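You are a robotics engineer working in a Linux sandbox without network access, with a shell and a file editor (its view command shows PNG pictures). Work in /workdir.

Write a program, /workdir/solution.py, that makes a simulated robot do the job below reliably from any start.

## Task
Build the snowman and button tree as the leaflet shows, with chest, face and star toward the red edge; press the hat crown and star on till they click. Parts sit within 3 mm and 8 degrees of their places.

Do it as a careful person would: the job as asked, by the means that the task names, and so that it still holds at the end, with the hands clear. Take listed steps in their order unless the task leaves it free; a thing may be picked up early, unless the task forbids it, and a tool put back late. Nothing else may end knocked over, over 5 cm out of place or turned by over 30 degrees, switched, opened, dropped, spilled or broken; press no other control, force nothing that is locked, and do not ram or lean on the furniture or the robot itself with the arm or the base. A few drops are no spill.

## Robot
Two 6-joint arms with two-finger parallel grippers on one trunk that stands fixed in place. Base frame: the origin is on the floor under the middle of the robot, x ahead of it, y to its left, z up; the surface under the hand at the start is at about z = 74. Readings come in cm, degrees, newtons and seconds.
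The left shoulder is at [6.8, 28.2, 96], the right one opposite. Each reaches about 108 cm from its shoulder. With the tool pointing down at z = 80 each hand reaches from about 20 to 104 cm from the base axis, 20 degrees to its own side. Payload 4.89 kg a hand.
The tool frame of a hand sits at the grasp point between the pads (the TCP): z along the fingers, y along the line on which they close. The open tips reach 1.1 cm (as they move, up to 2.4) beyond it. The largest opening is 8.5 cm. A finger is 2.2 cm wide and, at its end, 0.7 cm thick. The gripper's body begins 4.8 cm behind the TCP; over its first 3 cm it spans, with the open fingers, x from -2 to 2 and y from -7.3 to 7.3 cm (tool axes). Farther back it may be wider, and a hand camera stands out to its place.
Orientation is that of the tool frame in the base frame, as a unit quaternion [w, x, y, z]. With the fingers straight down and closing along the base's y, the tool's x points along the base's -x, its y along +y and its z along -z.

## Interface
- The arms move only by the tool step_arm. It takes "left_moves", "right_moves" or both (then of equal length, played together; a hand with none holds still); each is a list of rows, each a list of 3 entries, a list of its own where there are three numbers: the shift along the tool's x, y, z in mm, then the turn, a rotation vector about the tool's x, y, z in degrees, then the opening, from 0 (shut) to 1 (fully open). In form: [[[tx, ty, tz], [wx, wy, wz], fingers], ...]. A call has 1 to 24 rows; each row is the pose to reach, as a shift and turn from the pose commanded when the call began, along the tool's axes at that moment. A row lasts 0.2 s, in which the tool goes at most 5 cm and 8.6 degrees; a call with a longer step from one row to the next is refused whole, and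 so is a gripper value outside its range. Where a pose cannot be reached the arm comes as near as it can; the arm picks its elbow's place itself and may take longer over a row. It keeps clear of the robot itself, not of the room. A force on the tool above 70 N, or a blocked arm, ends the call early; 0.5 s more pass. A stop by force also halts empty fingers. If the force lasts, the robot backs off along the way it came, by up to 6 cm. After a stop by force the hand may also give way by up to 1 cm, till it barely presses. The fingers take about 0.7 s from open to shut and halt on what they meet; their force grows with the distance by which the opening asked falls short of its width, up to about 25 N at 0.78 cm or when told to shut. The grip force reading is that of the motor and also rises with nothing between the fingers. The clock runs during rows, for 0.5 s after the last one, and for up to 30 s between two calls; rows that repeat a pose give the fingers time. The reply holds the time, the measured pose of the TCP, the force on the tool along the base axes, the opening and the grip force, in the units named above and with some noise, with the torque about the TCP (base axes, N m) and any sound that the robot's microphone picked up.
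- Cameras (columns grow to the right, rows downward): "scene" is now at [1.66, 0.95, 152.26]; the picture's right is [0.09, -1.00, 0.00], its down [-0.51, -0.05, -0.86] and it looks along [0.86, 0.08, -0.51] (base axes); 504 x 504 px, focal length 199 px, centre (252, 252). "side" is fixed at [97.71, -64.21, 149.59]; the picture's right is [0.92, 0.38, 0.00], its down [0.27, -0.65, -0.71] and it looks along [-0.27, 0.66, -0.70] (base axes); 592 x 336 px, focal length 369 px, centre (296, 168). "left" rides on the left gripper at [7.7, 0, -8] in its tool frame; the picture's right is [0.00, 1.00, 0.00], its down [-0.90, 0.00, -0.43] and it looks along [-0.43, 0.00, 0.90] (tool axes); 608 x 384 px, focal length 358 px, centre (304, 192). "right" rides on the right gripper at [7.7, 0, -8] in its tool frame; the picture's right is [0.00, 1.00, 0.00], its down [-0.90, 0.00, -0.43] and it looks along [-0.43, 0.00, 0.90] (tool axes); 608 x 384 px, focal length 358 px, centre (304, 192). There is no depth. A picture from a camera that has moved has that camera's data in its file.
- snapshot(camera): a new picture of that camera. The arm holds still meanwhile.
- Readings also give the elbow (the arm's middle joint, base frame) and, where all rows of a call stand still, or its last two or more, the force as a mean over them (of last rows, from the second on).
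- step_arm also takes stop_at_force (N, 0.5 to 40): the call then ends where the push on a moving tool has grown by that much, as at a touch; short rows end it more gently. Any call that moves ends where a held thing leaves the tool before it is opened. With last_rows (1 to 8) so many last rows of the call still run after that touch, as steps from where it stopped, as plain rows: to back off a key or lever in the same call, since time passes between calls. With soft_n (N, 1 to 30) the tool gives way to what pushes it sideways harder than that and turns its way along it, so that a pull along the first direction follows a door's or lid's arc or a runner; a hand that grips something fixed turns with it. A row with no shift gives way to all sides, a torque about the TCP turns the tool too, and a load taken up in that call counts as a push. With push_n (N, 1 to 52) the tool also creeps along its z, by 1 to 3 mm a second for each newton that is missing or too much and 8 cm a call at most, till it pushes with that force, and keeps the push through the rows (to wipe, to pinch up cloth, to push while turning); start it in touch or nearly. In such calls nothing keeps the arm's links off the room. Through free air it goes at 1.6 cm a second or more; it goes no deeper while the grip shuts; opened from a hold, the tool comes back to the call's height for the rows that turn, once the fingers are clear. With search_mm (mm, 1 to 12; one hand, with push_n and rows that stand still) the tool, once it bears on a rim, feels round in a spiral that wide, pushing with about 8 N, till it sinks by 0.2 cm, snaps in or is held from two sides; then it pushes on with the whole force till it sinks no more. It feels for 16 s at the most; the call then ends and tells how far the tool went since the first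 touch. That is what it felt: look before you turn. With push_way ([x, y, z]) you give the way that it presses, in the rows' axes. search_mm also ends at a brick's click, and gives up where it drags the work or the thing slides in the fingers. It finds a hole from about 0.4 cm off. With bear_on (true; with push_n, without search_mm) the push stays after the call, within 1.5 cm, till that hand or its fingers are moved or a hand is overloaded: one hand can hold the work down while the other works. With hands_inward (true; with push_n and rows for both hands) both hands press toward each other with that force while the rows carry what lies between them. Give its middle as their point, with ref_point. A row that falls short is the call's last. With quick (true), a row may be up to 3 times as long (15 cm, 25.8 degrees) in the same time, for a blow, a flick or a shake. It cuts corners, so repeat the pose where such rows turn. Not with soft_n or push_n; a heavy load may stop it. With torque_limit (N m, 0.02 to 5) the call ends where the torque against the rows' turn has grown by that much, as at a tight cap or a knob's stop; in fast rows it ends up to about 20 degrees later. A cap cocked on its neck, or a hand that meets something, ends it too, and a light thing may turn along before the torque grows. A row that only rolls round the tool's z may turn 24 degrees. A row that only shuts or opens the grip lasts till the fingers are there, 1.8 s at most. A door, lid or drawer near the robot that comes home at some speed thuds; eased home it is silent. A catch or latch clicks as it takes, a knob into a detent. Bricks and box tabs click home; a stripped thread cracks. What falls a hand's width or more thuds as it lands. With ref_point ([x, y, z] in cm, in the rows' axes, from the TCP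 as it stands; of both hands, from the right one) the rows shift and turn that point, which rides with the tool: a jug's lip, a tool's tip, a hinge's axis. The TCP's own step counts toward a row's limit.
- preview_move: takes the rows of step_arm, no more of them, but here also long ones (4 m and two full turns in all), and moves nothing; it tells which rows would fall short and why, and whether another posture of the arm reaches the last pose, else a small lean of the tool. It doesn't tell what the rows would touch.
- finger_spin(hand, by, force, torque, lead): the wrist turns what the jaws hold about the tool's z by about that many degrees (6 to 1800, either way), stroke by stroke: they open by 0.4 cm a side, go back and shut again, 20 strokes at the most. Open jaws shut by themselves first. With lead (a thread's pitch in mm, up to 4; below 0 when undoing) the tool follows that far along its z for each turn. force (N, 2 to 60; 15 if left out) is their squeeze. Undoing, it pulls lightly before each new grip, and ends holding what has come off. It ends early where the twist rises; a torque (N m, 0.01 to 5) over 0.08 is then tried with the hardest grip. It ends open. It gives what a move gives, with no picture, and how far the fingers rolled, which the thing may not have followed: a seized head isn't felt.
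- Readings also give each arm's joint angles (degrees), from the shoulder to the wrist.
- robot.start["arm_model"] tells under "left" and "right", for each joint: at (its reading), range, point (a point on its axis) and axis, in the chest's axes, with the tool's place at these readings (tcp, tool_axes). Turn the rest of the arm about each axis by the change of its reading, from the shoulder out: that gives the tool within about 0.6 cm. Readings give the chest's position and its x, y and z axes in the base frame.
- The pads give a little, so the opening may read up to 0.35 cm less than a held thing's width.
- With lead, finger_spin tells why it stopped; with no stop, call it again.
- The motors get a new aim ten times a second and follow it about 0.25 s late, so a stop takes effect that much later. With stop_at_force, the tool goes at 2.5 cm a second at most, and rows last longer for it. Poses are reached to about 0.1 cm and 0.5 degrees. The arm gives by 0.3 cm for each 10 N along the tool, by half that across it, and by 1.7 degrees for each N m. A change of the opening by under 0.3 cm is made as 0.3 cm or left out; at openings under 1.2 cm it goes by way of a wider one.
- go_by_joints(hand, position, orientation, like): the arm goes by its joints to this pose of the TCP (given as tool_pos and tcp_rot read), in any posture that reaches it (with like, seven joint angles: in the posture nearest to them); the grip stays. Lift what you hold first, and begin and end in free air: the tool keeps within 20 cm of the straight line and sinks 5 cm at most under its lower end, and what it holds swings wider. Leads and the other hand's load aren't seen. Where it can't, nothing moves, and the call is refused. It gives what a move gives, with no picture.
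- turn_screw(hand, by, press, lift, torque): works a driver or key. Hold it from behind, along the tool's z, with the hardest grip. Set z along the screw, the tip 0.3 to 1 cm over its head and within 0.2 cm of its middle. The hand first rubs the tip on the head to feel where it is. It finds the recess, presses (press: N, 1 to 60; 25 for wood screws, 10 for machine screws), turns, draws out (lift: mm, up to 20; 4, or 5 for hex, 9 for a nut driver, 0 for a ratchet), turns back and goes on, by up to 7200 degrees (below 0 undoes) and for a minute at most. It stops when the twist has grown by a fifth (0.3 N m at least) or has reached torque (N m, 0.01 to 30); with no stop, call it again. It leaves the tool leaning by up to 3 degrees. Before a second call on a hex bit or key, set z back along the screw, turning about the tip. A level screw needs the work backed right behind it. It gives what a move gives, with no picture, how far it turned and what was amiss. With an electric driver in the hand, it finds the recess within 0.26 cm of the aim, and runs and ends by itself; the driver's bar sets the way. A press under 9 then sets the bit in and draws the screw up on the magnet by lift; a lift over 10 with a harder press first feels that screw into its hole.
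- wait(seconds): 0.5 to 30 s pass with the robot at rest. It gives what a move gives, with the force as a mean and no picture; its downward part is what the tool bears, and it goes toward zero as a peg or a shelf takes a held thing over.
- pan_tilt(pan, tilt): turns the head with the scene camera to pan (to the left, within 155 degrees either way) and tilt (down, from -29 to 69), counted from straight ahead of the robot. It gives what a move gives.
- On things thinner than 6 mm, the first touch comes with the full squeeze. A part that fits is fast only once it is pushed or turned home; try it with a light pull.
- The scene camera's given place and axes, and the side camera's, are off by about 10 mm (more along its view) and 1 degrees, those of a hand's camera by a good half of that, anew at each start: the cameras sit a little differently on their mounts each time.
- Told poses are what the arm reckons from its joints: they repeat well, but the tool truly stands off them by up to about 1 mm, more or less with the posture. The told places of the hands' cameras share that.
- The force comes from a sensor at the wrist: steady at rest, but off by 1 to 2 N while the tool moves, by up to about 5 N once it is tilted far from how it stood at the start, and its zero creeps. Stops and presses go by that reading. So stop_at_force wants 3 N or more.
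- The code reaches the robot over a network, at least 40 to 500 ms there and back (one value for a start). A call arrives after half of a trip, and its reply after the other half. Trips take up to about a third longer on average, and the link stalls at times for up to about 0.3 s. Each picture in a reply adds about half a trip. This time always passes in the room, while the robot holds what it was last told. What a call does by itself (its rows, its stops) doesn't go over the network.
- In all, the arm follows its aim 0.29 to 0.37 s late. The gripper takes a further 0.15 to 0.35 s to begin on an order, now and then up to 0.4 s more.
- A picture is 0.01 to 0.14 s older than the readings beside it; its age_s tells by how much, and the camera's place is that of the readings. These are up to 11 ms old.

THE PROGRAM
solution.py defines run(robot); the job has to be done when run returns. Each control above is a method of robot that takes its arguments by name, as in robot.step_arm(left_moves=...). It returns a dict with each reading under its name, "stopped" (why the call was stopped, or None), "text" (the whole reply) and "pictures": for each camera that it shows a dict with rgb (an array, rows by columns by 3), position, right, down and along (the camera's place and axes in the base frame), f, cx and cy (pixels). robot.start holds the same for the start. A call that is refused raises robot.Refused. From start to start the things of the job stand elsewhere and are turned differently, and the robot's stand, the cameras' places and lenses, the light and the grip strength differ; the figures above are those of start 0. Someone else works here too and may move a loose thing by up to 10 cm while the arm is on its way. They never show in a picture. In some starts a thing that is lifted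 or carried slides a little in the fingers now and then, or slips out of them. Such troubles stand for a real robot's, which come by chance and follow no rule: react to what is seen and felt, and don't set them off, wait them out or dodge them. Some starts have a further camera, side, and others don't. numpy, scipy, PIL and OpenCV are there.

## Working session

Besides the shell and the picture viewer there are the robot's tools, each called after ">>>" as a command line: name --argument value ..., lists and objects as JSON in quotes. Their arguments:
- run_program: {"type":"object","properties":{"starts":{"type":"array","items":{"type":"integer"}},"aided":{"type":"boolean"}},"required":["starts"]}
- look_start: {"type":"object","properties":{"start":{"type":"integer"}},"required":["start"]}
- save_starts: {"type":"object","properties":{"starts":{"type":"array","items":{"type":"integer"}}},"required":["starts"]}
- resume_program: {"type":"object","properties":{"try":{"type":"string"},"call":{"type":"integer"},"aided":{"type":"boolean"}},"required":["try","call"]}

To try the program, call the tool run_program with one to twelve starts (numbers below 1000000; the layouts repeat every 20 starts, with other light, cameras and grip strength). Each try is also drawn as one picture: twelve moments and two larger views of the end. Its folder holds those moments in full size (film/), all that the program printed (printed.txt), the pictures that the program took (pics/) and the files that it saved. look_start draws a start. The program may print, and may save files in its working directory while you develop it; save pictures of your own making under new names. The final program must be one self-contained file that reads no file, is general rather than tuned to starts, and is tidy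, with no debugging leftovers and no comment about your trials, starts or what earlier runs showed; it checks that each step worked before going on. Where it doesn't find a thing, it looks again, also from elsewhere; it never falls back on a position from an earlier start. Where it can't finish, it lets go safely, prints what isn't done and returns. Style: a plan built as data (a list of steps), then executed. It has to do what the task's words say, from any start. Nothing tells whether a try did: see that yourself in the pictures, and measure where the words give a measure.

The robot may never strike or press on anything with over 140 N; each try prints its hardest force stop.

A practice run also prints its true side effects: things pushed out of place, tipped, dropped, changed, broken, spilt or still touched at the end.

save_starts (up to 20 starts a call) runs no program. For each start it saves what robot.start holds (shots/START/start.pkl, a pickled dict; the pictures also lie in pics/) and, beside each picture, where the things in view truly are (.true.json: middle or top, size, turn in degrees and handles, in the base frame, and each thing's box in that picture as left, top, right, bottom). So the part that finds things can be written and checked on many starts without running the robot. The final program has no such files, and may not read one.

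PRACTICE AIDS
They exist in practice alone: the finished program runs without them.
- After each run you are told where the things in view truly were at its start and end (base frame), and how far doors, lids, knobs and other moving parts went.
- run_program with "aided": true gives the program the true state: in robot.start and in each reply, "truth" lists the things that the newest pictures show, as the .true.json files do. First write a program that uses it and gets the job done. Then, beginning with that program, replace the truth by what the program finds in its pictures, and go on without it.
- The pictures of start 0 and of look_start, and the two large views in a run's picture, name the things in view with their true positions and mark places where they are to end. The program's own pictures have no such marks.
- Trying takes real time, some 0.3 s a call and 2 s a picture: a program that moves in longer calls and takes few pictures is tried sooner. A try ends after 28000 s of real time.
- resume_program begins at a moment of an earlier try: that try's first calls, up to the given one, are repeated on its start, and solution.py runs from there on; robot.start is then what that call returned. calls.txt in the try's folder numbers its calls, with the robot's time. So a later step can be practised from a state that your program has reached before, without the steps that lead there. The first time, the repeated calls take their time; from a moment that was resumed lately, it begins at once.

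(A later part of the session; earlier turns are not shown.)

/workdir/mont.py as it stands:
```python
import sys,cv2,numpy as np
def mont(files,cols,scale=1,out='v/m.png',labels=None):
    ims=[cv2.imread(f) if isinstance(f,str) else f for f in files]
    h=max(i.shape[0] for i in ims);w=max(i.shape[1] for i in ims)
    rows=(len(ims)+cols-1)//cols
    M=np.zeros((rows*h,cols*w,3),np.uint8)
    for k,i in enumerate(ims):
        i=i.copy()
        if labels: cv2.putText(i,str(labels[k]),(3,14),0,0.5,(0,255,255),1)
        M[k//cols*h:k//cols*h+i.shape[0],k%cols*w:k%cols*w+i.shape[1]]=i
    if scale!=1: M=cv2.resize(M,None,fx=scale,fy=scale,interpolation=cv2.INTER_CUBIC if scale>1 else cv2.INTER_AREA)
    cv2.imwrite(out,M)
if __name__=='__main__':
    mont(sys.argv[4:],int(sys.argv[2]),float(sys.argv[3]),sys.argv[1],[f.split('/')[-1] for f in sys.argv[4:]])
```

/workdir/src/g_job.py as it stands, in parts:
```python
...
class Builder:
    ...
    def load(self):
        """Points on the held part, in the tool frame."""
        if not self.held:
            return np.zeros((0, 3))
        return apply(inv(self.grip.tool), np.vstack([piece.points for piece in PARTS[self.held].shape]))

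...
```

```bash
cd /workdir && cat src/d_arm.py src/e_scene.py src/f_plan.py
```

```text
# ---------------------------------------------------------------- arms

UPPER_ARM, FOREARM, WRIST_SIDE, WRIST_LINK, HAND_LENGTH = 42.5, 39.2, 13.4, 10.0, 24.2
ROW_SHIFT, ROW_TURN, ROWS_A_CALL = 4.5, 8.0, 24
FULL_GAP = 8.5


class Arm:
    """One arm: its kinematics, and its moves as rows for step_arm."""

    def __init__(self, robot, side):
        self.robot, self.side = robot, side
        model = robot.start["arm_model"][side]
        self.base = np.add(robot.start["chest position"], model["point"][0])
        self.sign = model["axis"][0][2]
        self.limits = np.delete(model["range"], 2, axis=0) + [6, -6]
        self.mount = np.eye(4)
        self.gains = None
        self.opening = FULL_GAP
        self.clicked = False
        self.read(robot.start)
        self.aim = self.pose

    def read(self, reply):
        w, x, y, z = reply[self.side + "_tcp_rot"]
        self.pose = shift(*reply[self.side + "_tool_pos"])
        self.pose[:3, :3] = Rotation.from_quat([x, y, z, w]).as_matrix()
        self.gap = reply[self.side + "_finger_gap"]
        self.force = np.array(reply[self.side + "_wrist_force"])

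    def joints(self, pose):
        """The joint angles for tool poses, elbow up; NaN where the arm cannot reach."""
        wrist = pose[..., :3, 3] - HAND_LENGTH * pose[..., :3, 2] - self.base
        span = np.hypot(wrist[..., 0], wrist[..., 1])
        with np.errstate(invalid="ignore"):
            azimuth = np.arctan2(wrist[..., 1], wrist[..., 0]) - np.arcsin(self.sign * WRIST_SIDE / span)
            m = turn(Z, -np.degrees(azimuth)) @ pose @ turn(Y, 180)
            pitch = np.arctan2(m[..., 0, 2], m[..., 2, 2])
            side = np.arcsin(np.clip(m[..., 1, 2], -1, 1))
            roll = np.arctan2(m[..., 1, 0], m[..., 1, 1])
            out = np.sqrt(span ** 2 - WRIST_SIDE ** 2) - WRIST_LINK * np.cos(pitch)
            up = wrist[..., 2] + WRIST_LINK * np.sin(pitch)
            elbow = np.arccos((out ** 2 + up ** 2 - UPPER_ARM ** 2 - FOREARM ** 2) / (2 * UPPER_ARM * FOREARM))
        shoulder = np.arctan2(out, up) - np.arctan2(FOREARM * np.sin(elbow), UPPER_ARM + FOREARM * np.cos(elbow))
        return np.degrees(np.stack([self.sign * azimuth, shoulder, elbow, shoulder + elbow - pitch,
                                    np.pi / 2 + self.sign * side, -self.sign * roll], -1))

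    def links(self, q):
        """The poses of the elbow, the wrist's first and second joints and the tool."""
        elbow = shift(*self.base) @ turn(Z, self.sign * q[..., 0]) @ turn(Y, q[..., 1]) @ shift(z=UPPER_ARM)
        first = elbow @ turn(Y, q[..., 2]) @ shift(z=FOREARM) @ turn(Y, -q[..., 3])
        second = first @ shift(WRIST_LINK, self.sign * WRIST_SIDE) @ turn(X, self.sign * (90 - q[..., 4]))
        return elbow, first, second, second @ turn(Y, 180) @ turn(Z, self.sign * q[..., 5]) @ shift(z=HAND_LENGTH)

    def strain(self, pose):
        """How awkward tool poses are for the arm: 0 at ease, infinite out of reach."""
        q = self.joints(pose)
        within = np.all((q > self.limits[:, 0]) & (q < self.limits[:, 1]), -1)
        within &= (q[..., 2] > 16) & (abs(q[..., 4] - 90) < 68)
        awkward = np.maximum(40 - q[..., 2], 0) / 24 + np.maximum(abs(q[..., 4] - 90) - 45, 0) / 23
        return np.where(within, awkward, np.inf)

    def swing(self, start, end):
        """Tool poses from start to end with every joint turning evenly."""
        a, b = self.joints(start), self.joints(end)
        dense = self.links(a + np.linspace(0, 1, 200)[:, None] * (b - a))[-1]
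        steps = inv(dense[:-1]) @ dense[1:]
        size = np.maximum(norm(steps[:, :3, 3], axis=1) / ROW_SHIFT,
                          np.degrees(Rotation.from_matrix(steps[:, :3, :3]).magnitude()) / ROW_TURN)
        gone = np.r_[0, np.cumsum(size + 1e-9)]
        marks = np.interp(np.linspace(0, gone[-1], int(gone[-1]) + 2)[1:], gone, np.linspace(0, 1, 200))
        return list(self.links(a + marks[:, None] * (b - a))[-1])

    @staticmethod
    def line(start, end, step=ROW_SHIFT):
        """Tool poses along the straight line from start to end."""
        six = six_of(inv(start) @ end)
        count = int(max(norm(six[:3]) / step, norm(six[3:]) / ROW_TURN)) + 1
        return [start @ nudge(six * k / count) for k in range(1, count + 1)]

    def follow(self, poses, **options):
        """Plays tool poses row by row. Gives why the move was stopped, or None."""
        calls = -(-len(poses) // ROWS_A_CALL)
        for chunk in np.array_split(np.array(poses), calls):
            sixes = [six_of(inv(self.aim) @ pose) for pose in chunk]
            rows = [[(10 * six[:3]).tolist(), six[3:].tolist(), self.opening / FULL_GAP] for six in sixes]
            try:
                reply = self.robot.step_arm(**{self.side + "_moves": rows}, **options)
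            except self.robot.Refused as refusal:
                return f"was refused a move ({refusal})"
            self.read(reply)
            self.clicked |= bool(re.search(r"^heard.*(snap|click)", reply["text"], re.MULTILINE))
            self.aim = chunk[-1]
            distance, angle = apart(self.aim, self.pose)
            if reply["stopped"] or distance > 1.2 or angle > 4:
                self.aim = self.pose
                return reply["stopped"] or "fell short"
        return None

    def slide(self, end, step=ROW_SHIFT, **options):
        return self.follow(self.line(self.aim, end, step) + [end], **options)

    def rest_at(self, pose):
        """Goes to a pose close by and stays, so that the force is read as a mean."""
        return self.follow([pose] * 4)

    def open_to(self, gap):
        self.opening = float(np.clip(gap, 0, FULL_GAP))
        return self.follow([self.aim])

# ---------------------------------------------------------------- the scene

WORK_AREA = np.array([[30.0, -60.0], [120.0, 60.0]])
# A wall stands to the left: the arm keeps within this bound at first, then within so far of the blue tray's middle.
LEFT_BOUND, TRAY_TO_BOUND = 53.0, 29.5
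CELL, MAP_CORNER, MAP_SIZE = 0.2, np.array([0.0, -90.0]), (750, 900)


def grid(xs, ys, z, yaws):
    x, y, yaw = np.array(list(product(xs, ys, yaws))).T
    return shift(x, y, z) @ turn(Z, yaw)


def moved(shape, pose, colour=None):
    """The solids of a shape in another frame; without a colour they only hide things."""
    planes = inv(pose)
    return [Piece(colour, apply(pose, piece.points), piece.faces @ planes) for piece in shape if piece.faces is not None]


def middle_of(name, pose):
    return apply(pose, (0, 0, PARTS[name].height / 2))


class Scene:
    """Where things are believed to be, and how they are found in views."""

    def __init__(self, table):
        self.table = table
        self.left_bound = LEFT_BOUND
        self.poses = {}
        self.built = {}
        self.missed = {name: [] for name in PARTS}

    def pose(self, name):
        return self.poses["board"] @ self.built[name] if name in self.built else self.poses[name]

    def parts(self):
        return [name for name in PARTS if name in self.built and "board" in self.poses or name in self.poses]

    def ground(self, point):
        """The height of what a loose part rests on there."""
        tops = [self.pose(name)[2, 3] + PARTS[name].height for name in self.built
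                if norm(self.pose(name)[:2, 3] - point[:2]) < 1.2]
        if tops:
            return max(tops)
        for name, rise in (("board", BOARD_TOP), ("blue tray", TRAY_FLOOR), ("tan tray", TRAY_FLOOR)):
            if name in self.poses:
                if np.all(abs(apply(inv(self.poses[name]), point)[:2]) < FURNISHINGS[name].bulk[0].max(0)[:2]):
                    return self.table + rise
        return self.table

    def forget(self, name):
        """Notes that a loose part is not where it was believed to be."""
        self.missed[name].append(middle_of(name, self.poses.pop(name)))

    def shape(self, name):
        if name == "board":
            return FURNISHINGS[name].shape + [
                piece for part, pose in self.built.items() for piece in moved(PARTS[part].shape, pose)]
        return (PARTS.get(name) or FURNISHINGS[name]).shape

    def unexplained(self, view, sought):
        """The pixels that show neither the fingers, the leaflet nor a known part other than those sought."""
        covered = np.zeros(view.free.shape, np.uint8)
        for name in self.parts() + ["leaflet"] * ("leaflet" in self.poses):
            if name not in sought:
                for piece in self.shape(name):
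                    fill(covered, view.project(apply(self.pose(name), piece.points)), 1)
        return view.free & (covered == 0)

    def find_furnishing(self, name, views):
        """Looks all over the views for the board, a tray or the leaflet, and notes it if it is there."""
        patch, (first, last) = FURNISHINGS[name].patch, FURNISHINGS[name].yaws
        coarse = grid(*[np.arange(*span, 3.0) for span in WORK_AREA.T], self.table, np.arange(first, last, 9))
        if name == "leaflet":
            coarse = coarse[coarse[:, 0, 3] > min((pose[0, 3] for pose in self.poses.values()), default=0) + 8]
        scores, rated = scan(views, patch, coarse, 1.8), []
        for _ in range(3):
            rough = coarse[np.argmax(scores)]
            scores[norm(coarse[:, :2, 3] - rough[:2, 3], axis=1) < 5] = -1
            for twin in FURNISHINGS[name].twins:
                fine = rough @ grid(np.arange(-3, 3.1, 0.6), np.arange(-3, 3.1, 0.6), 0, np.arange(-10, 11, 2) + twin)
                contrast = scan(views, patch, fine, 0.8)
                found = fit(views, self.shape(name), fine[np.argmax(contrast)], [2, 2, 0, 0, 0, 5],
                            reaches=(14, 10, 7, 5, 4), slack=4)
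                rated.append((contrast.max() * found.support, found))
        rating, best = max(rated, key=lambda item: item[0])
        DEBUG and print('   ', name, [(round(r, 2), round(f.support, 2), f.points) for r, f in rated[:3]])
        if rating > 0.06 and best.support > 0.5:
            self.poses[name] = best.pose

    def resting_poses(self, name, point):
        part = PARTS[name]
        spot = shift(point[0], point[1], self.ground(point))
        poses = []
        for rest in part.rests:
            period = part.period if rest is UPRIGHT else 360
            poses += [spot @ turn(Z, yaw) @ rest for yaw in range(0, max(period, 1), 10)]
        return poses

    def settle(self, name, views, pose):
        """Fits a loose part that rests on the ground."""
        part = PARTS[name]
        rocks = 2 if tilt_of(pose) > 20 else 0
        play = [1, 1, 0.03, rocks, rocks, 8 if part.period or rocks else 0]
        for reaches in ((7, 5), (3, 2)):
            lowest = min(apply(pose, piece.points)[:, 2].min() for piece in part.shape)
            pose = shift(z=self.ground(middle_of(name, pose)) - lowest) @ pose
            found = fit(views, part.shape, pose, play, shift(*middle_of(name, pose)), reaches)
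            pose = found.pose
        return found

    def face_front(self, name, views, pose):
        return pose @ turn(Z, 180) if name == "chest" and not shows_front(views, PARTS[name].shape, pose) else pose

    def sight(self, name, view, point, radius, free):
        """The part as one view shows it near a point: how sure that is, and its pose."""
        score, pose = match(view, PARTS[name].shape, self.resting_poses(name, point), radius, free)
        if score < 0.12:
            return 0.0, pose
        found = self.settle(name, [view], pose)
        return found.support * found.points / (found.points + 4) * min(1, 0.6 + score), found.pose

    def find_parts(self, names, views):
        """Looks all over the views for these parts and notes them; for a missing part a faint sighting will do."""
        sightings = []
        for view in views:
            free = self.unexplained(view, names)
            for name in names:
                core = PARTS[name].shape[0]
                for point in blobs(view, core.colour, max(np.ptp(core.points[:, 0]) / 2, 1.3), free, self.table + 1.3, 5):
                    if np.all((point[:2] > WORK_AREA[0]) & (point[:2] < WORK_AREA[1])):
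                        sure, pose = self.sight(name, view, point, 1.5, free)
                        sightings.append((name, sure, pose, middle_of(name, pose), view))
        rated = []
        for name, sure, pose, centre, _ in sightings:
            alike = [(other, view) for its, other, _, at, view in sightings if its == name and norm(at - centre) < 0.8]
            rated.append((sure + 0.3 * sum(max(other - 0.6, 0) for other, _ in alike), name, sure, pose, centre))
        found = {}
        for rating, name, sure, pose, centre in sorted(rated, key=lambda item: -item[0]):
            if name in found or any(norm(centre - other) < 1.8 for other in found.values()):
                continue
            if sure > 0.62 or sure > 0.35 and name not in self.poses and self.unclaimed(name, centre):
                found[name] = centre
                self.poses[name] = self.face_front(name, views, pose)
        for name in set(names) & set(self.poses) - set(found):
            if any(norm(middle_of(name, self.poses[name]) - centre) < 1.8 for centre in found.values()):
                del self.poses[name]
        return found

    def unclaimed(self, name, point):
        """Whether no known part lies at the point, and this one has not been missed there."""
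        taken = [middle_of(other, self.pose(other)) for other in self.parts()] + self.missed[name]
        return all(norm(point - other) > 2.5 for other in taken)

    def track(self, name, views):
        """Follows a furnishing that has hardly moved. Tells whether it is there; None if out of sight."""
        if name not in self.poses:
            return False
        found = fit(views, self.shape(name), self.poses[name], [1, 1, 0, 0, 0, 3], reaches=(10, 6, 4, 3, 2), slack=2)
        DEBUG and print('   track', name, round(found.support, 2), found.points, six_of(inv(self.poses[name]) @ found.pose)[[0, 1, 5]].round(2))
        if found.points < 60:
            return None
        if found.support > 0.65:
            self.poses[name] = found.pose
        return found.support > 0.65

    def terrain(self, margin, without=None):
        """A map of how high things stand, each widened by the margin."""
        blocks = [(apply(pose, block), FURNISHINGS[name].margin + margin)
                  for name, pose in self.poses.items() if name in FURNISHINGS for block in FURNISHINGS[name].bulk]
        blocks += [(apply(self.pose(name), piece.points), 0.2 + margin)
                   for name in self.parts() if name != without for piece in PARTS[name].shape]
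        heights = np.full(MAP_SIZE[::-1], self.table, np.float32)
        for points, wider in sorted(blocks, key=lambda block: block[0][:, 2].max()):
            corners = cv2.convexHull(((points[:, :2] - MAP_CORNER) / CELL).round().astype(np.int32))
            cv2.fillConvexPoly(heights, corners, float(points[:, 2].max()))
            cv2.polylines(heights, [corners], True, float(points[:, 2].max()), int(2 * wider / CELL + 0.5))
        heights[int((self.left_bound - MAP_CORNER[1]) / CELL):] = 300
        return heights

# ---------------------------------------------------------------- planning

LIFT_LEVEL, TRAVEL_LEVEL = 9.0, 23.0
LINK_RADIUS = 6.5
LINK_SKIN = LINK_RADIUS * np.array([(0, 0, -1)] + [(r * np.cos(a), r * np.sin(a), z) for r, z in ((1, 0), (0.7, -0.7))
                                           for a in np.arange(8) * np.pi / 4])
Pick = namedtuple("Pick", "cost arm grip opening tool")
Place = namedtuple("Place", "cost part tool short")


def parking(arm):
    return shift(32, -32 * arm.sign, arm.base[2] + 12) @ facing(0, 0)


def raised(pose, level):
    return shift(z=np.maximum(level - pose[..., 2, 3], 0)) @ pose


def height_under(heights, points):
    column, row = np.clip((points[:, :2] - MAP_CORNER) / CELL + 0.5, 0, np.subtract(MAP_SIZE, 1)).astype(int).T
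    return heights[row, column]


def room(arm, heights, tool, gap, load=np.zeros((0, 3))):
    """How far a hand at this pose could sink before it, its arm or its load touches something."""
    joints = arm.joints(tool)
    if np.isnan(joints).any():
        return -np.inf
    elbow, first, second, _ = (link[:3, 3] for link in arm.links(joints))
    centres = [first + (elbow - first) * part for part in (0, 0.2, 0.4)]
    centres += [second + (first - second) * part for part in (0, 0.5)] + [second + 6 * tool[:3, 2]]
    points = np.vstack([apply(tool, hand_points(round(gap, 1))), apply(tool, load), *(c + LINK_SKIN for c in centres)])
    idle = parking(arm)[:3, 3] * [1, -1, 1] - [2, 0, 7]
    if np.any((norm(points[:, :2] - idle[:2], axis=1) < 13) & (points[:, 2] > idle[2])):
        return -np.inf
    return (points[:, 2] - height_under(heights, points)).min()


def effort(arm, tools, level, start):
    """The cost of going from one tool pose to others, by way of this level."""
    turning = np.nan_to_num(abs(arm.joints(tools) - arm.joints(start)), nan=90).max(-1) / 200
    across = np.maximum(tools[..., 1, 3] * arm.sign - 10, 0) / 15
    return arm.strain(tools) + arm.strain(raised(tools, level)) + turning + across


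def plan_picks(scene, arms, name, pose, spoilt=()):
    """The ways to take a part lying at this pose; grips that are tight, high or near spoilt ones cost more."""
    grips = PARTS[name].grips
    tools = pose @ np.array([grip.tool for grip in grips])
    heights = np.concatenate([apply(pose, piece.points)[:, 2] for piece in PARTS[name].shape])
    highest_hold = heights.min() + 0.45 * np.ptp(heights)
    wide, tight = scene.terrain(0.5, name), scene.terrain(0, name)
    picks = []
    for arm in arms:
        costs = effort(arm, tools, scene.table + LIFT_LEVEL, arm.aim)
        costs += np.minimum(arm.strain(raised(tools, scene.table + TRAVEL_LEVEL)), 2)
        for grip, tool, cost in zip(grips, tools, costs):
            if not np.isfinite(cost) or abs(tool[2, 1]) > 0.15 or tool[2, 2] > -0.45:
                continue
            tool = level_jaws(tool, middle_of(name, pose))
            cost += grip.cost + sum(2 for other in spoilt if apart(other, tool)[1] < 25)
            spare_height = highest_hold - apply(tool, hand_points(round(grip.width, 1)))[:, 2].min()
            ways = []
            for terrain, spare, extra in ((wide, 1.6, 0), (tight, 1.6, 0.8), (tight, 0.8, 1.5)):
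                lift = max(0.1 - min(room(arm, terrain, tool, gap) for gap in (grip.width + spare, grip.width)), 0)
                if lift <= max(spare_height, 0):
                    higher = grip._replace(tool=inv(pose) @ shift(z=lift) @ pose @ grip.tool)
                    ways.append(Pick(cost + extra + 5 * lift, arm, higher, grip.width + spare, shift(z=lift) @ tool))
                if lift == 0:
                    break
            picks += sorted(ways, key=lambda pick: pick.cost)[:1]
    return sorted(picks, key=lambda pick: pick.cost)


def firm(picks):
    return [pick for pick in picks if pick.grip.firm]


def level_jaws(tool, pivot):
    """The tool turned about the pivot until its jaws close horizontally."""
    axis = np.cross(tool[:3, 1], (0, 0, 1))
    angle = -np.degrees(np.arcsin(tool[2, 1]))
    return shift(*pivot) @ nudge(np.r_[0, 0, 0, axis / norm(axis) * angle]) @ shift(*-pivot) @ tool


def plan_place(scene, heights, arm, start, grip, goals, may_fall):
    """The cheapest way to bring a gripped part to one of its goal poses, or None.

    A part on a rod may be let go short of its place, where the hand can follow no deeper.
    """
    tools, best = goals @ grip.tool, None
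    costs = effort(arm, tools, scene.table + TRAVEL_LEVEL, start) + np.where(tools[:, 2, 2] < -0.4, 0, np.inf)
    for k in np.argsort(costs):
        if not np.isfinite(costs[k]) or best and costs[k] > best.cost - 0.5 * best.short:
            break
        short = max(0.05 - min(room(arm, heights, tools[k], grip.width + spare) for spare in (0, 1.2)), 0)
        if short <= may_fall and (best is None or costs[k] + 0.5 * short < best.cost):
            best = Place(costs[k] + 0.5 * short, goals[k], shift(z=short) @ tools[k], short)
    return best


def plan_transfer(scene, name, picks, goals, may_fall):
    """The cheapest pick from which the part can be placed, or None."""
    heights, best = scene.terrain(0, name), None
    for pick in picks:
        if best and pick.cost > best[0]:
            break
        place = plan_place(scene, heights, pick.arm, pick.tool, pick.grip, goals, may_fall)
        if place and (best is None or pick.cost + place.cost < best[0]):
            best = (pick.cost + place.cost, pick)


def free_spots(scene, name, near):
    """Clear, level places on the trays and the table to put a part down, the handiest first."""
    heights = scene.terrain(0.3, name)
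    around = np.vstack([lathe([(r, 0) for r in np.arange(0, 4.6, 0.5)], 24)])
    seen = [scene.poses[other][:2, 3] for other in ("blue tray", "tan tray", "board") if other in scene.poses]
    low, high = np.min(seen, 0) - 9, np.max(seen, 0) + 9
    spots = [np.array([x, y, 0]) for x in np.arange(low[0], high[0], 1.5) for y in np.arange(low[1], high[1], 1.5)]
    rated = []
    for spot in spots:
        spot[2] = scene.ground(spot)
        if spot[2] < scene.table + 1 and np.all(abs(height_under(heights, around + spot) - spot[2]) < 0.1):
            cluttered = np.mean(height_under(heights, 2.5 * around + spot) > spot[2] + 1)
            on_table = spot[2] == scene.table
            rated.append((abs(spot[0] - 58) / 20 + norm(spot[:2] - near[:2]) / 40 + 8 * cluttered + on_table, spot))
    chosen = []
    for _, spot in sorted(rated, key=lambda item: item[0]):
        if len(chosen) < 3 and all(norm(spot - other) > 7 for other in chosen):
            chosen.append(spot)
    return chosen


def aside(scene, name, pose):
    """Resting poses on free spots for a part that stands or lies as in this pose."""
    rest = min(PARTS[name].rests, key=lambda rest: abs(tilt_of(rest) - tilt_of(pose)))
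    return np.array([shift(*spot) @ turn(Z, yaw) @ rest
                     for spot in free_spots(scene, name, pose[:3, 3]) for yaw in range(0, 360, 30)]).reshape(-1, 4, 4)


def plan_staging(scene, arms, name, picks, goals, may_fall):
    """Where and how to put a part down so that a new grip can place it: a pick and the resting pose."""
    second_best = None
    for spot in free_spots(scene, name, scene.poses[name][:3, 3]):
        options = []
        for rest, yaw in product(PARTS[name].rests, range(0, 360, 30)):
            stage = shift(*spot) @ turn(Z, yaw) @ rest
            pick = plan_transfer(scene, name, picks[:40], stage[None], 0.3)
            if pick:
                options.append((pick.cost + effort(pick.arm, stage @ pick.grip.tool, spot[2], pick.tool), pick, stage))
        for _, pick, stage in sorted(options, key=lambda option: option[0]):
            second_best = second_best or (pick, stage)
            if plan_transfer(scene, name, firm(plan_picks(scene, arms, name, stage)), goals, may_fall):
                return pick, stage
    return second_best


def plan_view(scene, arm, target, distance, heading, lean, level=0.0, load=np.zeros((0, 3))):
    """A free tool pose from which the camera looks at the target, as near as may be to the one asked for."""
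    heights = scene.terrain(1.0)
    farther, turned, leaned = np.array(list(product((0, -4, 5, 11), range(-180, 180, 15), range(-48, 25, 8)))).T
    tools = facing(heading + turned, np.clip(lean + leaned, -20, 45))
    eyes = tools @ CAMERA
    tools[:, :3, 3] = target - (distance + farther)[:, None] * eyes[:, :3, 2] - eyes[:, :3, 3]
    costs = abs(farther) / 6 + abs(turned) / 90 + abs(leaned) / 25 + 0.5 * arm.strain(tools)
    costs += 0.3 * arm.strain(raised(tools, scene.table + TRAVEL_LEVEL)) + np.where(tools[:, 2, 3] < level, np.inf, 0)
    for k in np.argsort(costs):
        if np.isfinite(costs[k]) and room(arm, heights, tools[k], arm.opening, load) > 1.5:
            return tools[k]
    return None


def plan_path(scene, arm, goal, gap, load):
    """Tool poses to the goal: straight if it is near, else up, across and down. None if there is no way."""
    distance, angle = apart(arm.aim, goal)
    if distance < 9 and angle < 30:
        heights, path = scene.terrain(0.3), arm.line(arm.aim, goal, 2.0)
        if all(room(arm, heights, pose, gap, load) > 0.5 for pose in path):
            return path + [goal]
    heights = scene.terrain(1.5)
    for rise in (0, 4, 8, 14):
        ends = []
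        for pose in (arm.aim, goal):
            higher = raised(pose, scene.table + TRAVEL_LEVEL + rise - np.arange(40))
            ends.append(next((up for up, cost in zip(higher, arm.strain(higher)) if np.isfinite(cost)), pose))
        if np.isnan(arm.joints(np.array(ends))).any():
            continue
        swing = arm.swing(*ends)
        least = min(1.0, *(room(arm, heights, end, gap, load) for end in ends)) if rise == 14 else 1.0
        if all(room(arm, heights, pose, gap, load) >= least for pose in swing):
            up = arm.line(arm.aim, ends[0]) + [ends[0]] if apart(arm.aim, ends[0])[0] > 0.3 else []
            down = [ends[1]] + arm.line(ends[1], goal) if apart(goal, ends[1])[0] > 0.3 else []
            return up + swing + down + [goal]
    return None
```

```bash
cd /workdir && cat dbg.py rv.py lg.py mk.sh; python lg.py 021_start410 setup; python lg.py 021_start411 setup; ls runs | tail -15
```

```text
import pickle, time
class _Debug:
    t=0
    def __init__(s): s.log=[]
    def snap(s,tag,view,b):
        s.log.append(dict(tag=tag,pic=s.pic,side=view.arm.side,gap=view.gap,mount=view.arm.mount.copy(),gains=view.arm.gains,poses={k:v.copy() for k,v in b.scene.poses.items()},built=dict(b.scene.built),table=b.scene.table,held=b.held,grip=b.grip and tuple(b.grip),t=s.t,call=s.calls))
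DEBUG=_Debug()
class _Robot:
    def __init__(s,r): s._r=r;s.start=r.start;s.Refused=r.Refused;DEBUG.calls=0
    def __getattr__(s,n):
        def f(**k):
            rep=getattr(s._r,n)(**k);DEBUG.calls+=1
            if 't' in rep: DEBUG.t=rep['t']
            if n=='snapshot':
                p=dict(rep['pictures'][k['camera']]);p['png']=cv2.imencode('.png',p.pop('rgb'))[1];DEBUG.pic=p
            for l in rep['text'].splitlines():
                if l.startswith('heard'): print('   ',l,'t',DEBUG.t,'call',DEBUG.calls)
            return rep
        return f
_run=run
def run(robot):
    import sys,builtins
    f=open('dbg.txt','w');op=builtins.print
    def pr(*a,**k):
        op(*[str(x).replace('np.float64','').replace('array','') for x in a],file=f,flush=True)
        if not str(a[0]).startswith(' ') and (len(a)==1 or not isinstance(a[1],float)): op(*a,f'(t {DEBUG.t} call {DEBUG.calls})')
    globals()['print']=pr
    np.set_printoptions(precision=2,suppress=True,linewidth=200)
    try: _run(_Robot(robot))
    finally: pickle.dump(DEBUG.log,open('views.pkl','wb'))
from dev import *
def load(run):
    f=glob.glob(f'/workdir/runs/{run}*/views.pkl')[0] if '_' in run else glob.glob(f'/workdir/runs/*_start{run}/views.pkl')[-1]
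    L=pickle.load(open(f,'rb'));arms={s:Arm(fr,s) for s in('left','right')};out=[]
    for d in L:
        a=arms[d['side']];a.mount=[e for e in L if e['side']==d['side']][-1]['mount'];a.gains=d['gains'];a.gap=d['gap']
        p=dict(d['pic']);p['rgb']=cv2.imdecode(p.pop('png'),1);d['rgb']=p['rgb']
        d['view']=View(p,a);s=Scene(d['table']);s.poses=dict(d['poses']);s.built=dict(d['built']);d['scene']=s;out.append(d)
    return out
def items(d):
    s=d['scene'];it=[(s.shape(n),p) for n,p in s.poses.items()]
    if 'board' in s.poses: it+=[(PARTS[n].shape,s.pose(n)) for n in s.built]
    if d['held']: it.append((PARTS[d['held']].shape,d['view'].tool@inv(d['grip'][0])))
    return it
if __name__=='__main__':
    L=load(sys.argv[1])
    if len(sys.argv)==2:
        print(' | '.join(f"{k} {d['tag']} c{d['call']}" for k,d in enumerate(L)))
    else:
        ks=eval(sys.argv[2]);raw=len(sys.argv)>3 and 'r' in sys.argv[3]
        mont([L[k]['rgb'][...,::-1] if raw else draw(L[k]['view'],items(L[k])) for k in ks],2 if len(ks)<7 else 3,1 if len(ks)<7 else .75,'v/a.png',[f"{k} {L[k]['tag']}" for k in ks])
import sys,glob,re
run=sys.argv[1]
f=glob.glob(f'/workdir/runs/{run}*/dbg.txt')[0] if '_' in run else sorted(glob.glob(f'/workdir/runs/*_start{run}/dbg.txt'))[-1]
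want=sys.argv[2].split(',') if len(sys.argv)>2 else None
lim=int(sys.argv[3]) if len(sys.argv)>3 else 1500
secs=[['setup','']]
for l in open(f):
    l=l.rstrip()
    if re.match(r'^[a-z ]+ [0-9.]+$',l): secs.append([l,'']);continue
    name=secs[-1][0].rsplit(' ',1)[0]
    l=re.sub(r'[(),]','',l).replace(name+' ','').replace('track board','tb').replace('heading','h').replace('lean','l')
    l=re.sub(r'(\.\d\d)\d+',r'\1',l);l=re.sub(r'\.0?(?=[\s\]]|$)','',l);l=re.sub(r'-0(?=[\s\]]|$)','0',l);l=re.sub(r'(?<![\d])0\.','.',l);l=re.sub(r'\s+',' ',l).replace('[ ','[').replace(' ]',']').strip()
    secs[-1][1]+=l+' | '
for n,t in secs:
    if want is None or any(w in n for w in want): print('#',n,t[:lim])
cd /workdir; cat src/*.py dbg.py > solution.py; python -c "import ast;ast.parse(open('solution.py').read())"
# setup board [.2 .69 1936 .14 .48 1698 .13 .58 388] | blue tray [.29 .72 420 .66 .92 423 .16 .46 326] | tan tray [.07 .64 507 .04 .54 502 .03 .46 465] | leaflet [.05 .63 77 .05 .55 156 .14 1 75] | mount left [-.44 -.26 .03 -.32 -.18 -.45] .97 2440 [78.71 2.22 74] .4 | mount right [.24 .21 -.87 -.35 .07 .3] .75 2258 [78.73 2.17 73.98] .4 | board [.03 .46 354 .03 .45 456 .03 .48 363] | mount right [.19 .24 -.88 -.32 .15 .53] .77 1398 [78.72 2.15 73.99] .3 | board [.04 .51 152 .04 .44 170 .03 .41 437] | mount right [.19 .26 -.87 -.29 .17 .41] .75 1414 [78.74 2.16 73.97] .3 | board [.02 .44 412 .02 .42 535 .03 .49 140] | Stopped because the right camera does not agree with itself about the board Not in place: trunk gift snowball chest scarf head hat brim hat band hat crown widest green button widest teal button large green button large teal button medium green button medium teal button small green button small teal button star | 
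# setup board [.1 .46 1991 .16 .76 1831 .09 .48 446] | blue tray [.69 .92 470 .21 .53 485 .29 .68 408] | tan tray [.06 .68 500 .04 .52 501 .02 .43 410] | leaflet [.07 .9 87 .03 .45 124 .05 .67 99] | mount left [.21 .03 .57 -.01 .14 -.23] .99 2523 [72.9 3.94 73.96] -160.6 | mount right [-.29 .16 -.09 .52 -.35 .04] .81 2139 [72.91 3.9 73.98] -160.6 | board [.03 .49 369 .02 .44 345 .02 .42 416] | mount right [-.31 .13 -.15 .45 -.3 .03] .82 1439 [72.94 3.92 74.01] -160.5 | board [.02 .5 270 .02 .48 359 .03 .51 330] | mount right [-.32 .17 -.11 .5 -.29 -.06] .8 1434 [72.95 3.89 73.99] -160.4 | board [.02 .48 284 .02 .42 293 .02 .46 248] | Stopped because the right camera does not agree with itself about the board Not in place: trunk gift snowball chest scarf head hat brim hat band hat crown widest green button widest teal button large green button large teal button medium green button medium teal button small green button small teal button star | 
018_start310
019_start310
020_start310
021_start400
021_start406
021_start408
021_start409
021_start410
021_start411
021_start412
021_start413
021_start414
021_start416
021_start417
021_start418
```

```bash
cd /workdir && python rv.py 021_start410; python rv.py 021_start410 "[0,1,10,14,15,16]"; cat dev.py
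```

```text
0 survey c5 | 1 survey c7 | 2 survey c9 | 3 survey c11 | 4 survey c13 | 5 survey c16 | 6 survey c18 | 7 survey c20 | 8 survey c22 | 9 survey c24 | 10 board c26 | 11 board c28 | 12 board c30 | 13 board c32 | 14 board c35 | 15 board c37 | 16 board c39 | 17 board c41 | 18 board c43 | 19 board c45 | 20 board c47 | 21 board c49 | 22 board c52 | 23 board c54 | 24 board c56 | 25 board c58
import glob,pickle,time,sys
exec(''.join(open(f).read() for f in sorted(glob.glob('/workdir/src/*.py'))))
from mont import mont
DEBUG=None;BOARD=FURNISHINGS["board"].shape
np.set_printoptions(precision=2,suppress=True,linewidth=170)
class FR: pass
fr=FR();fr.start=pickle.load(open('/workdir/shots/0/start.pkl','rb'))
def draw(view,items,crop=None,s=1,mask=True):
    im=np.clip(view.rgb[...,::-1]*125,0,255).astype(np.uint8)
    if mask: im[(cv2.morphologyEx(view.free.astype(np.uint8),cv2.MORPH_GRADIENT,np.ones((2,2),np.uint8))>0)]=(255,0,255)
    x,y,w,h=crop or (0,0,608,384)
    im=cv2.warpAffine(im,np.array([[s,0,-x*s+(s-1)/2],[0,s,-y*s+(s-1)/2]],float),(int(w*s),int(h*s)),flags=cv2.INTER_CUBIC)
    for shape,pose in items:
        for c,p,n in outline(view,shape,pose):
            for u in view.project(apply(pose,p)):
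                cv2.circle(im,(int(((u[0]-x+.5)*s-.5)*8),int(((u[1]-y+.5)*s-.5)*8)),6,(0,255,255),-1,cv2.LINE_AA,3)
    return im
def around(view,p,cm,px=300):
    u=view.project(np.array(p,float));r=int(cm*view.scale_at(p));return dict(crop=(int(u[0])-r,int(u[1])-r,2*r,2*r),s=px/2/r)
def calibrated(f):
    L,T=pickle.load(open(f,'rb'));b=T['snow board'];B=shift(*b['centre'][:2],74)@turn(Z,b['yaw']);out=[]
    for side in('right','left'):
        a=Arm(fr,side);V=[(t,View(p,a)) for t,s,p in L if s==side];P=B
        for k in range(2):
            F=fit([v for t,v in V if t in('survey','board')],BOARD,P,[2,2,.3,0,0,5],reaches=(16,12,8,6,4,3,2) if k==0 else (3,2,2),mount_play=[.7,.7,1.2,.7,.7,.7]);P=F.pose
        for t,v in V: v.uncover()
        print(side,six_of(inv(B)@P)[[0,1,2,5]],six_of(a.mount),round(F.support,2));out+=V
    return out,T
```

View /workdir/v/a.png

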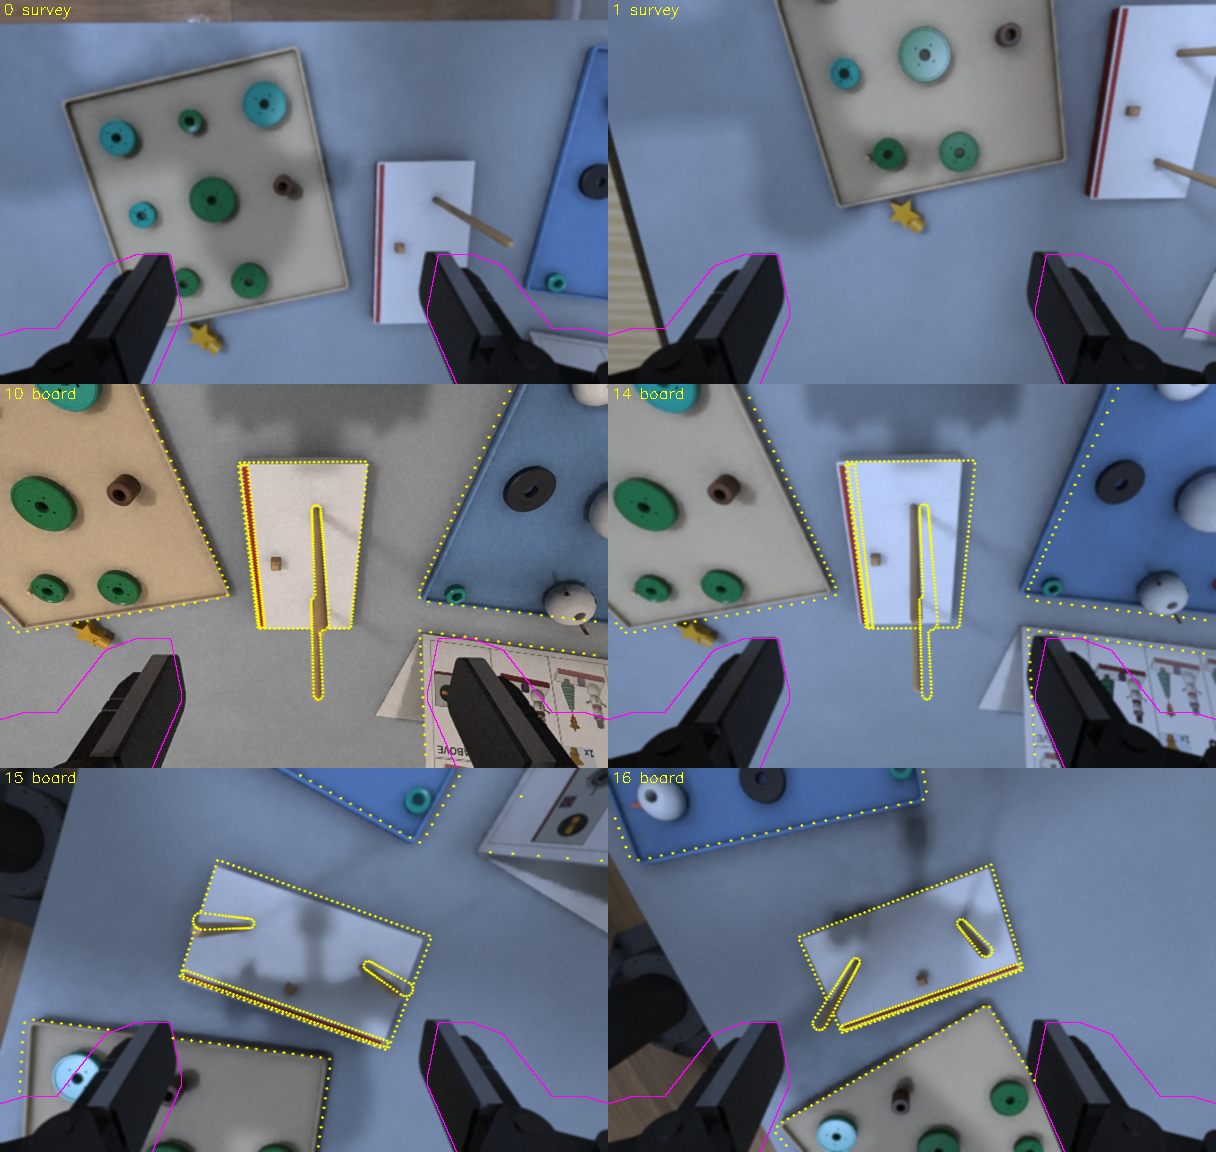

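```bash
cd /workdir && cat > t30.py <<'E'
from dev import *
import os
def mode_colour(pictures):
    pixels=np.vstack([rgb[:250:4,::4].reshape(-1,3) for rgb in pictures])+1.0
    pixels=pixels[pixels.mean(1)>40]
    chroma=np.log(pixels[:,::2]/pixels[:,1:2])
    counts,*edges=np.histogram2d(*chroma.T,bins=60,range=[(-.6,.6)]*2)
    sm=cv2.GaussianBlur(counts,(0,0),1.2)
    peak=np.array(np.unravel_index(np.argmax(sm),sm.shape))*.02-.59
    grey=abs(chroma-peak).max(1)<.05
    s2=sm.copy();i,j=np.unravel_index(np.argmax(sm),sm.shape);s2[max(i-5,0):i+6,max(j-5,0):j+6]=0
    return np.median(pixels[grey],0),grey.mean(),s2.max()/sm.max()
for f in sorted(glob.glob('runs/*/views.pkl')):
    if f[5:8] not in('015','021','013','014','012','011'): continue
    L=pickle.load(open(f,'rb'));o=f[5:17]
    for side in('right','left'):
        S=[d for d in L[:10] if d['side']==side and d['tag']=='survey']
        if not S: continue
        g,share,second=mode_colour([cv2.imdecode(d['pic']['png'],1) for d in S])
        old=S[0]['gains']
        o+=f" | {g.round()} r{np.log(g/old).round(2)} sh{share:.2f} 2nd{second:.2f}"
    print(o)
E
python t30.py
```

```text
011_start206
012_start209
014_start209 | [115. 121. 121.] r[0.1 0.1 0.1] sh0.48 2nd0.41 | [131. 134. 129.] r[-0.22 -0.21 -0.24] sh0.50 2nd0.41
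014_start211 | [129. 132. 127.] r[-0.03 -0.02 -0.02] sh0.45 2nd0.44 | [129. 121. 110.] r[-0.26 -0.25 -0.27] sh0.49 2nd0.33
014_start214 | [ 99. 108. 111.] r[0.02 0.01 0.02] sh0.60 2nd0.30 | [107. 112. 108.] r[-0.16 -0.16 -0.15] sh0.54 2nd0.29
014_start217 | [114. 111. 103.] r[-0.06 -0.04 -0.04] sh0.48 2nd0.44 | [110. 110. 102.] r[-0.23 -0.21 -0.22] sh0.50 2nd0.37
015_start301 | [106. 117. 115.] r[0.08 0.08 0.08] sh0.57 2nd0.31 | [101. 107.  96.] r[-0.06 -0.05 -0.05] sh0.50 2nd0.29
015_start302 | [132. 126. 108.] r[0.06 0.07 0.07] sh0.48 2nd0.41 | [128. 126. 111.] r[-0.28 -0.27 -0.29] sh0.53 2nd0.40
015_start303 | [114. 112. 102.] r[-0.02 -0.01  0.  ] sh0.39 2nd0.48 | [126. 128. 117.] r[-0.15 -0.15 -0.14] sh0.46 2nd0.26
015_start304 | [124. 129. 130.] r[0.1  0.1  0.11] sh0.60 2nd0.27 | [133. 136. 132.] r[-0.04 -0.02 -0.02] sh0.57 2nd0.30
015_start305 | [153. 148. 135.] r[-0.06 -0.06 -0.05] sh0.49 2nd0.43 | [150. 147. 136.] r[-0.06 -0.05 -0.06] sh0.51 2nd0.38
015_start307 | [123. 126. 124.] r[0.03 0.03 0.04] sh0.54 2nd0.42 | [110. 111. 105.] r[-0.17 -0.17 -0.19] sh0.55 2nd0.34
015_start310 | [134. 136. 135.] r[0.05 0.05 0.07] sh0.39 2nd0.44 | [116. 125. 126.] r[-0.07 -0.06 -0.07] sh0.45 2nd0.28
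015_start313 | [111. 111. 101.] r[0.01 0.01 0.  ] sh0.44 2nd0.47 | [100. 104.  97.] r[-0.27 -0.27 -0.27] sh0.49 2nd0.31
015_start315 | [125. 124. 119.] r[0.12 0.12 0.13] sh0.42 2nd0.38 | [138. 140. 130.] r[-0.08 -0.08 -0.1 ] sh0.48 2nd0.27
015_start316 | [122. 129. 120.] r[0.09 0.08 0.07] sh0.63 2nd0.35 | [115. 119. 111.] r[0.08 0.09 0.09] sh0.55 2nd0.21
015_start318 | [131. 132. 122.] r[0.13 0.13 0.14] sh0.47 2nd0.45 | [109. 114. 110.] r[-0.26 -0.25 -0.28] sh0.52 2nd0.38
015_start319 | [118. 130. 132.] r[0.14 0.13 0.12] sh0.44 2nd0.49 | [120. 121. 117.] r[-0.06 -0.06 -0.07] sh0.55 2nd0.32
021_start400 | [108. 111. 106.] r[0.18 0.18 0.17] sh0.43 2nd0.34 | [118. 120. 109.] r[-0.09 -0.08 -0.09] sh0.47 2nd0.26
021_start406 | [109. 111. 106.] r[ 0.   -0.01  0.  ] sh0.59 2nd0.38 | [121. 126. 120.] r[-0.06 -0.05 -0.06] sh0.56 2nd0.33
021_start408 | [127. 128. 117.] r[0.11 0.1  0.1 ] sh0.62 2nd0.30 | [127. 124. 111.] r[0. 0. 0.] sh0.58 2nd0.25
021_start409 | [117. 121. 115.] r[0.19 0.19 0.19] sh0.48 2nd0.41 | [112. 113. 107.] r[-0.18 -0.19 -0.19] sh0.52 2nd0.37
021_start410 | [122. 124. 123.] r[-0.12  0.04  0.26] sh0.42 2nd0.46 | [115. 119. 119.] r[0.02 0.01 0.01] sh0.40 2nd0.27
021_start411 | [148. 149. 141.] r[-0.23 -0.08  0.13] sh0.46 2nd0.41 | [134. 135. 121.] r[-0.18 -0.18 -0.18] sh0.48 2nd0.37
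021_start412 | [146. 146. 134.] r[0.15 0.15 0.15] sh0.66 2nd0.32 | [147. 136. 118.] r[-0.11 -0.1  -0.09] sh0.53 2nd0.32
021_start413 | [151. 153. 144.] r[0.05 0.06 0.06] sh0.44 2nd0.48 | [129. 131. 123.] r[-0.19 -0.18 -0.19] sh0.47 2nd0.37
021_start414 | [124. 128. 119.] r[0.13 0.12 0.13] sh0.60 2nd0.30 | [100. 104.  99.] r[-0.17 -0.17 -0.17] sh0.51 2nd0.31
021_start416 | [139. 132. 118.] r[0.04 0.04 0.03] sh0.59 2nd0.33 | [143. 144. 134.] r[0.   0.01 0.02] sh0.56 2nd0.25
021_start417 | [118. 119. 111.] r[0.01 0.02 0.03] sh0.48 2nd0.52 | [119. 114. 103.] r[-0.18 -0.18 -0.19] sh0.51 2nd0.37
021_start418 | [122. 124. 113.] r[0.04 0.02 0.03] sh0.47 2nd0.51 | [114. 118. 112.] r[-0.29 -0.29 -0.3 ] sh0.53 2nd0.38
```

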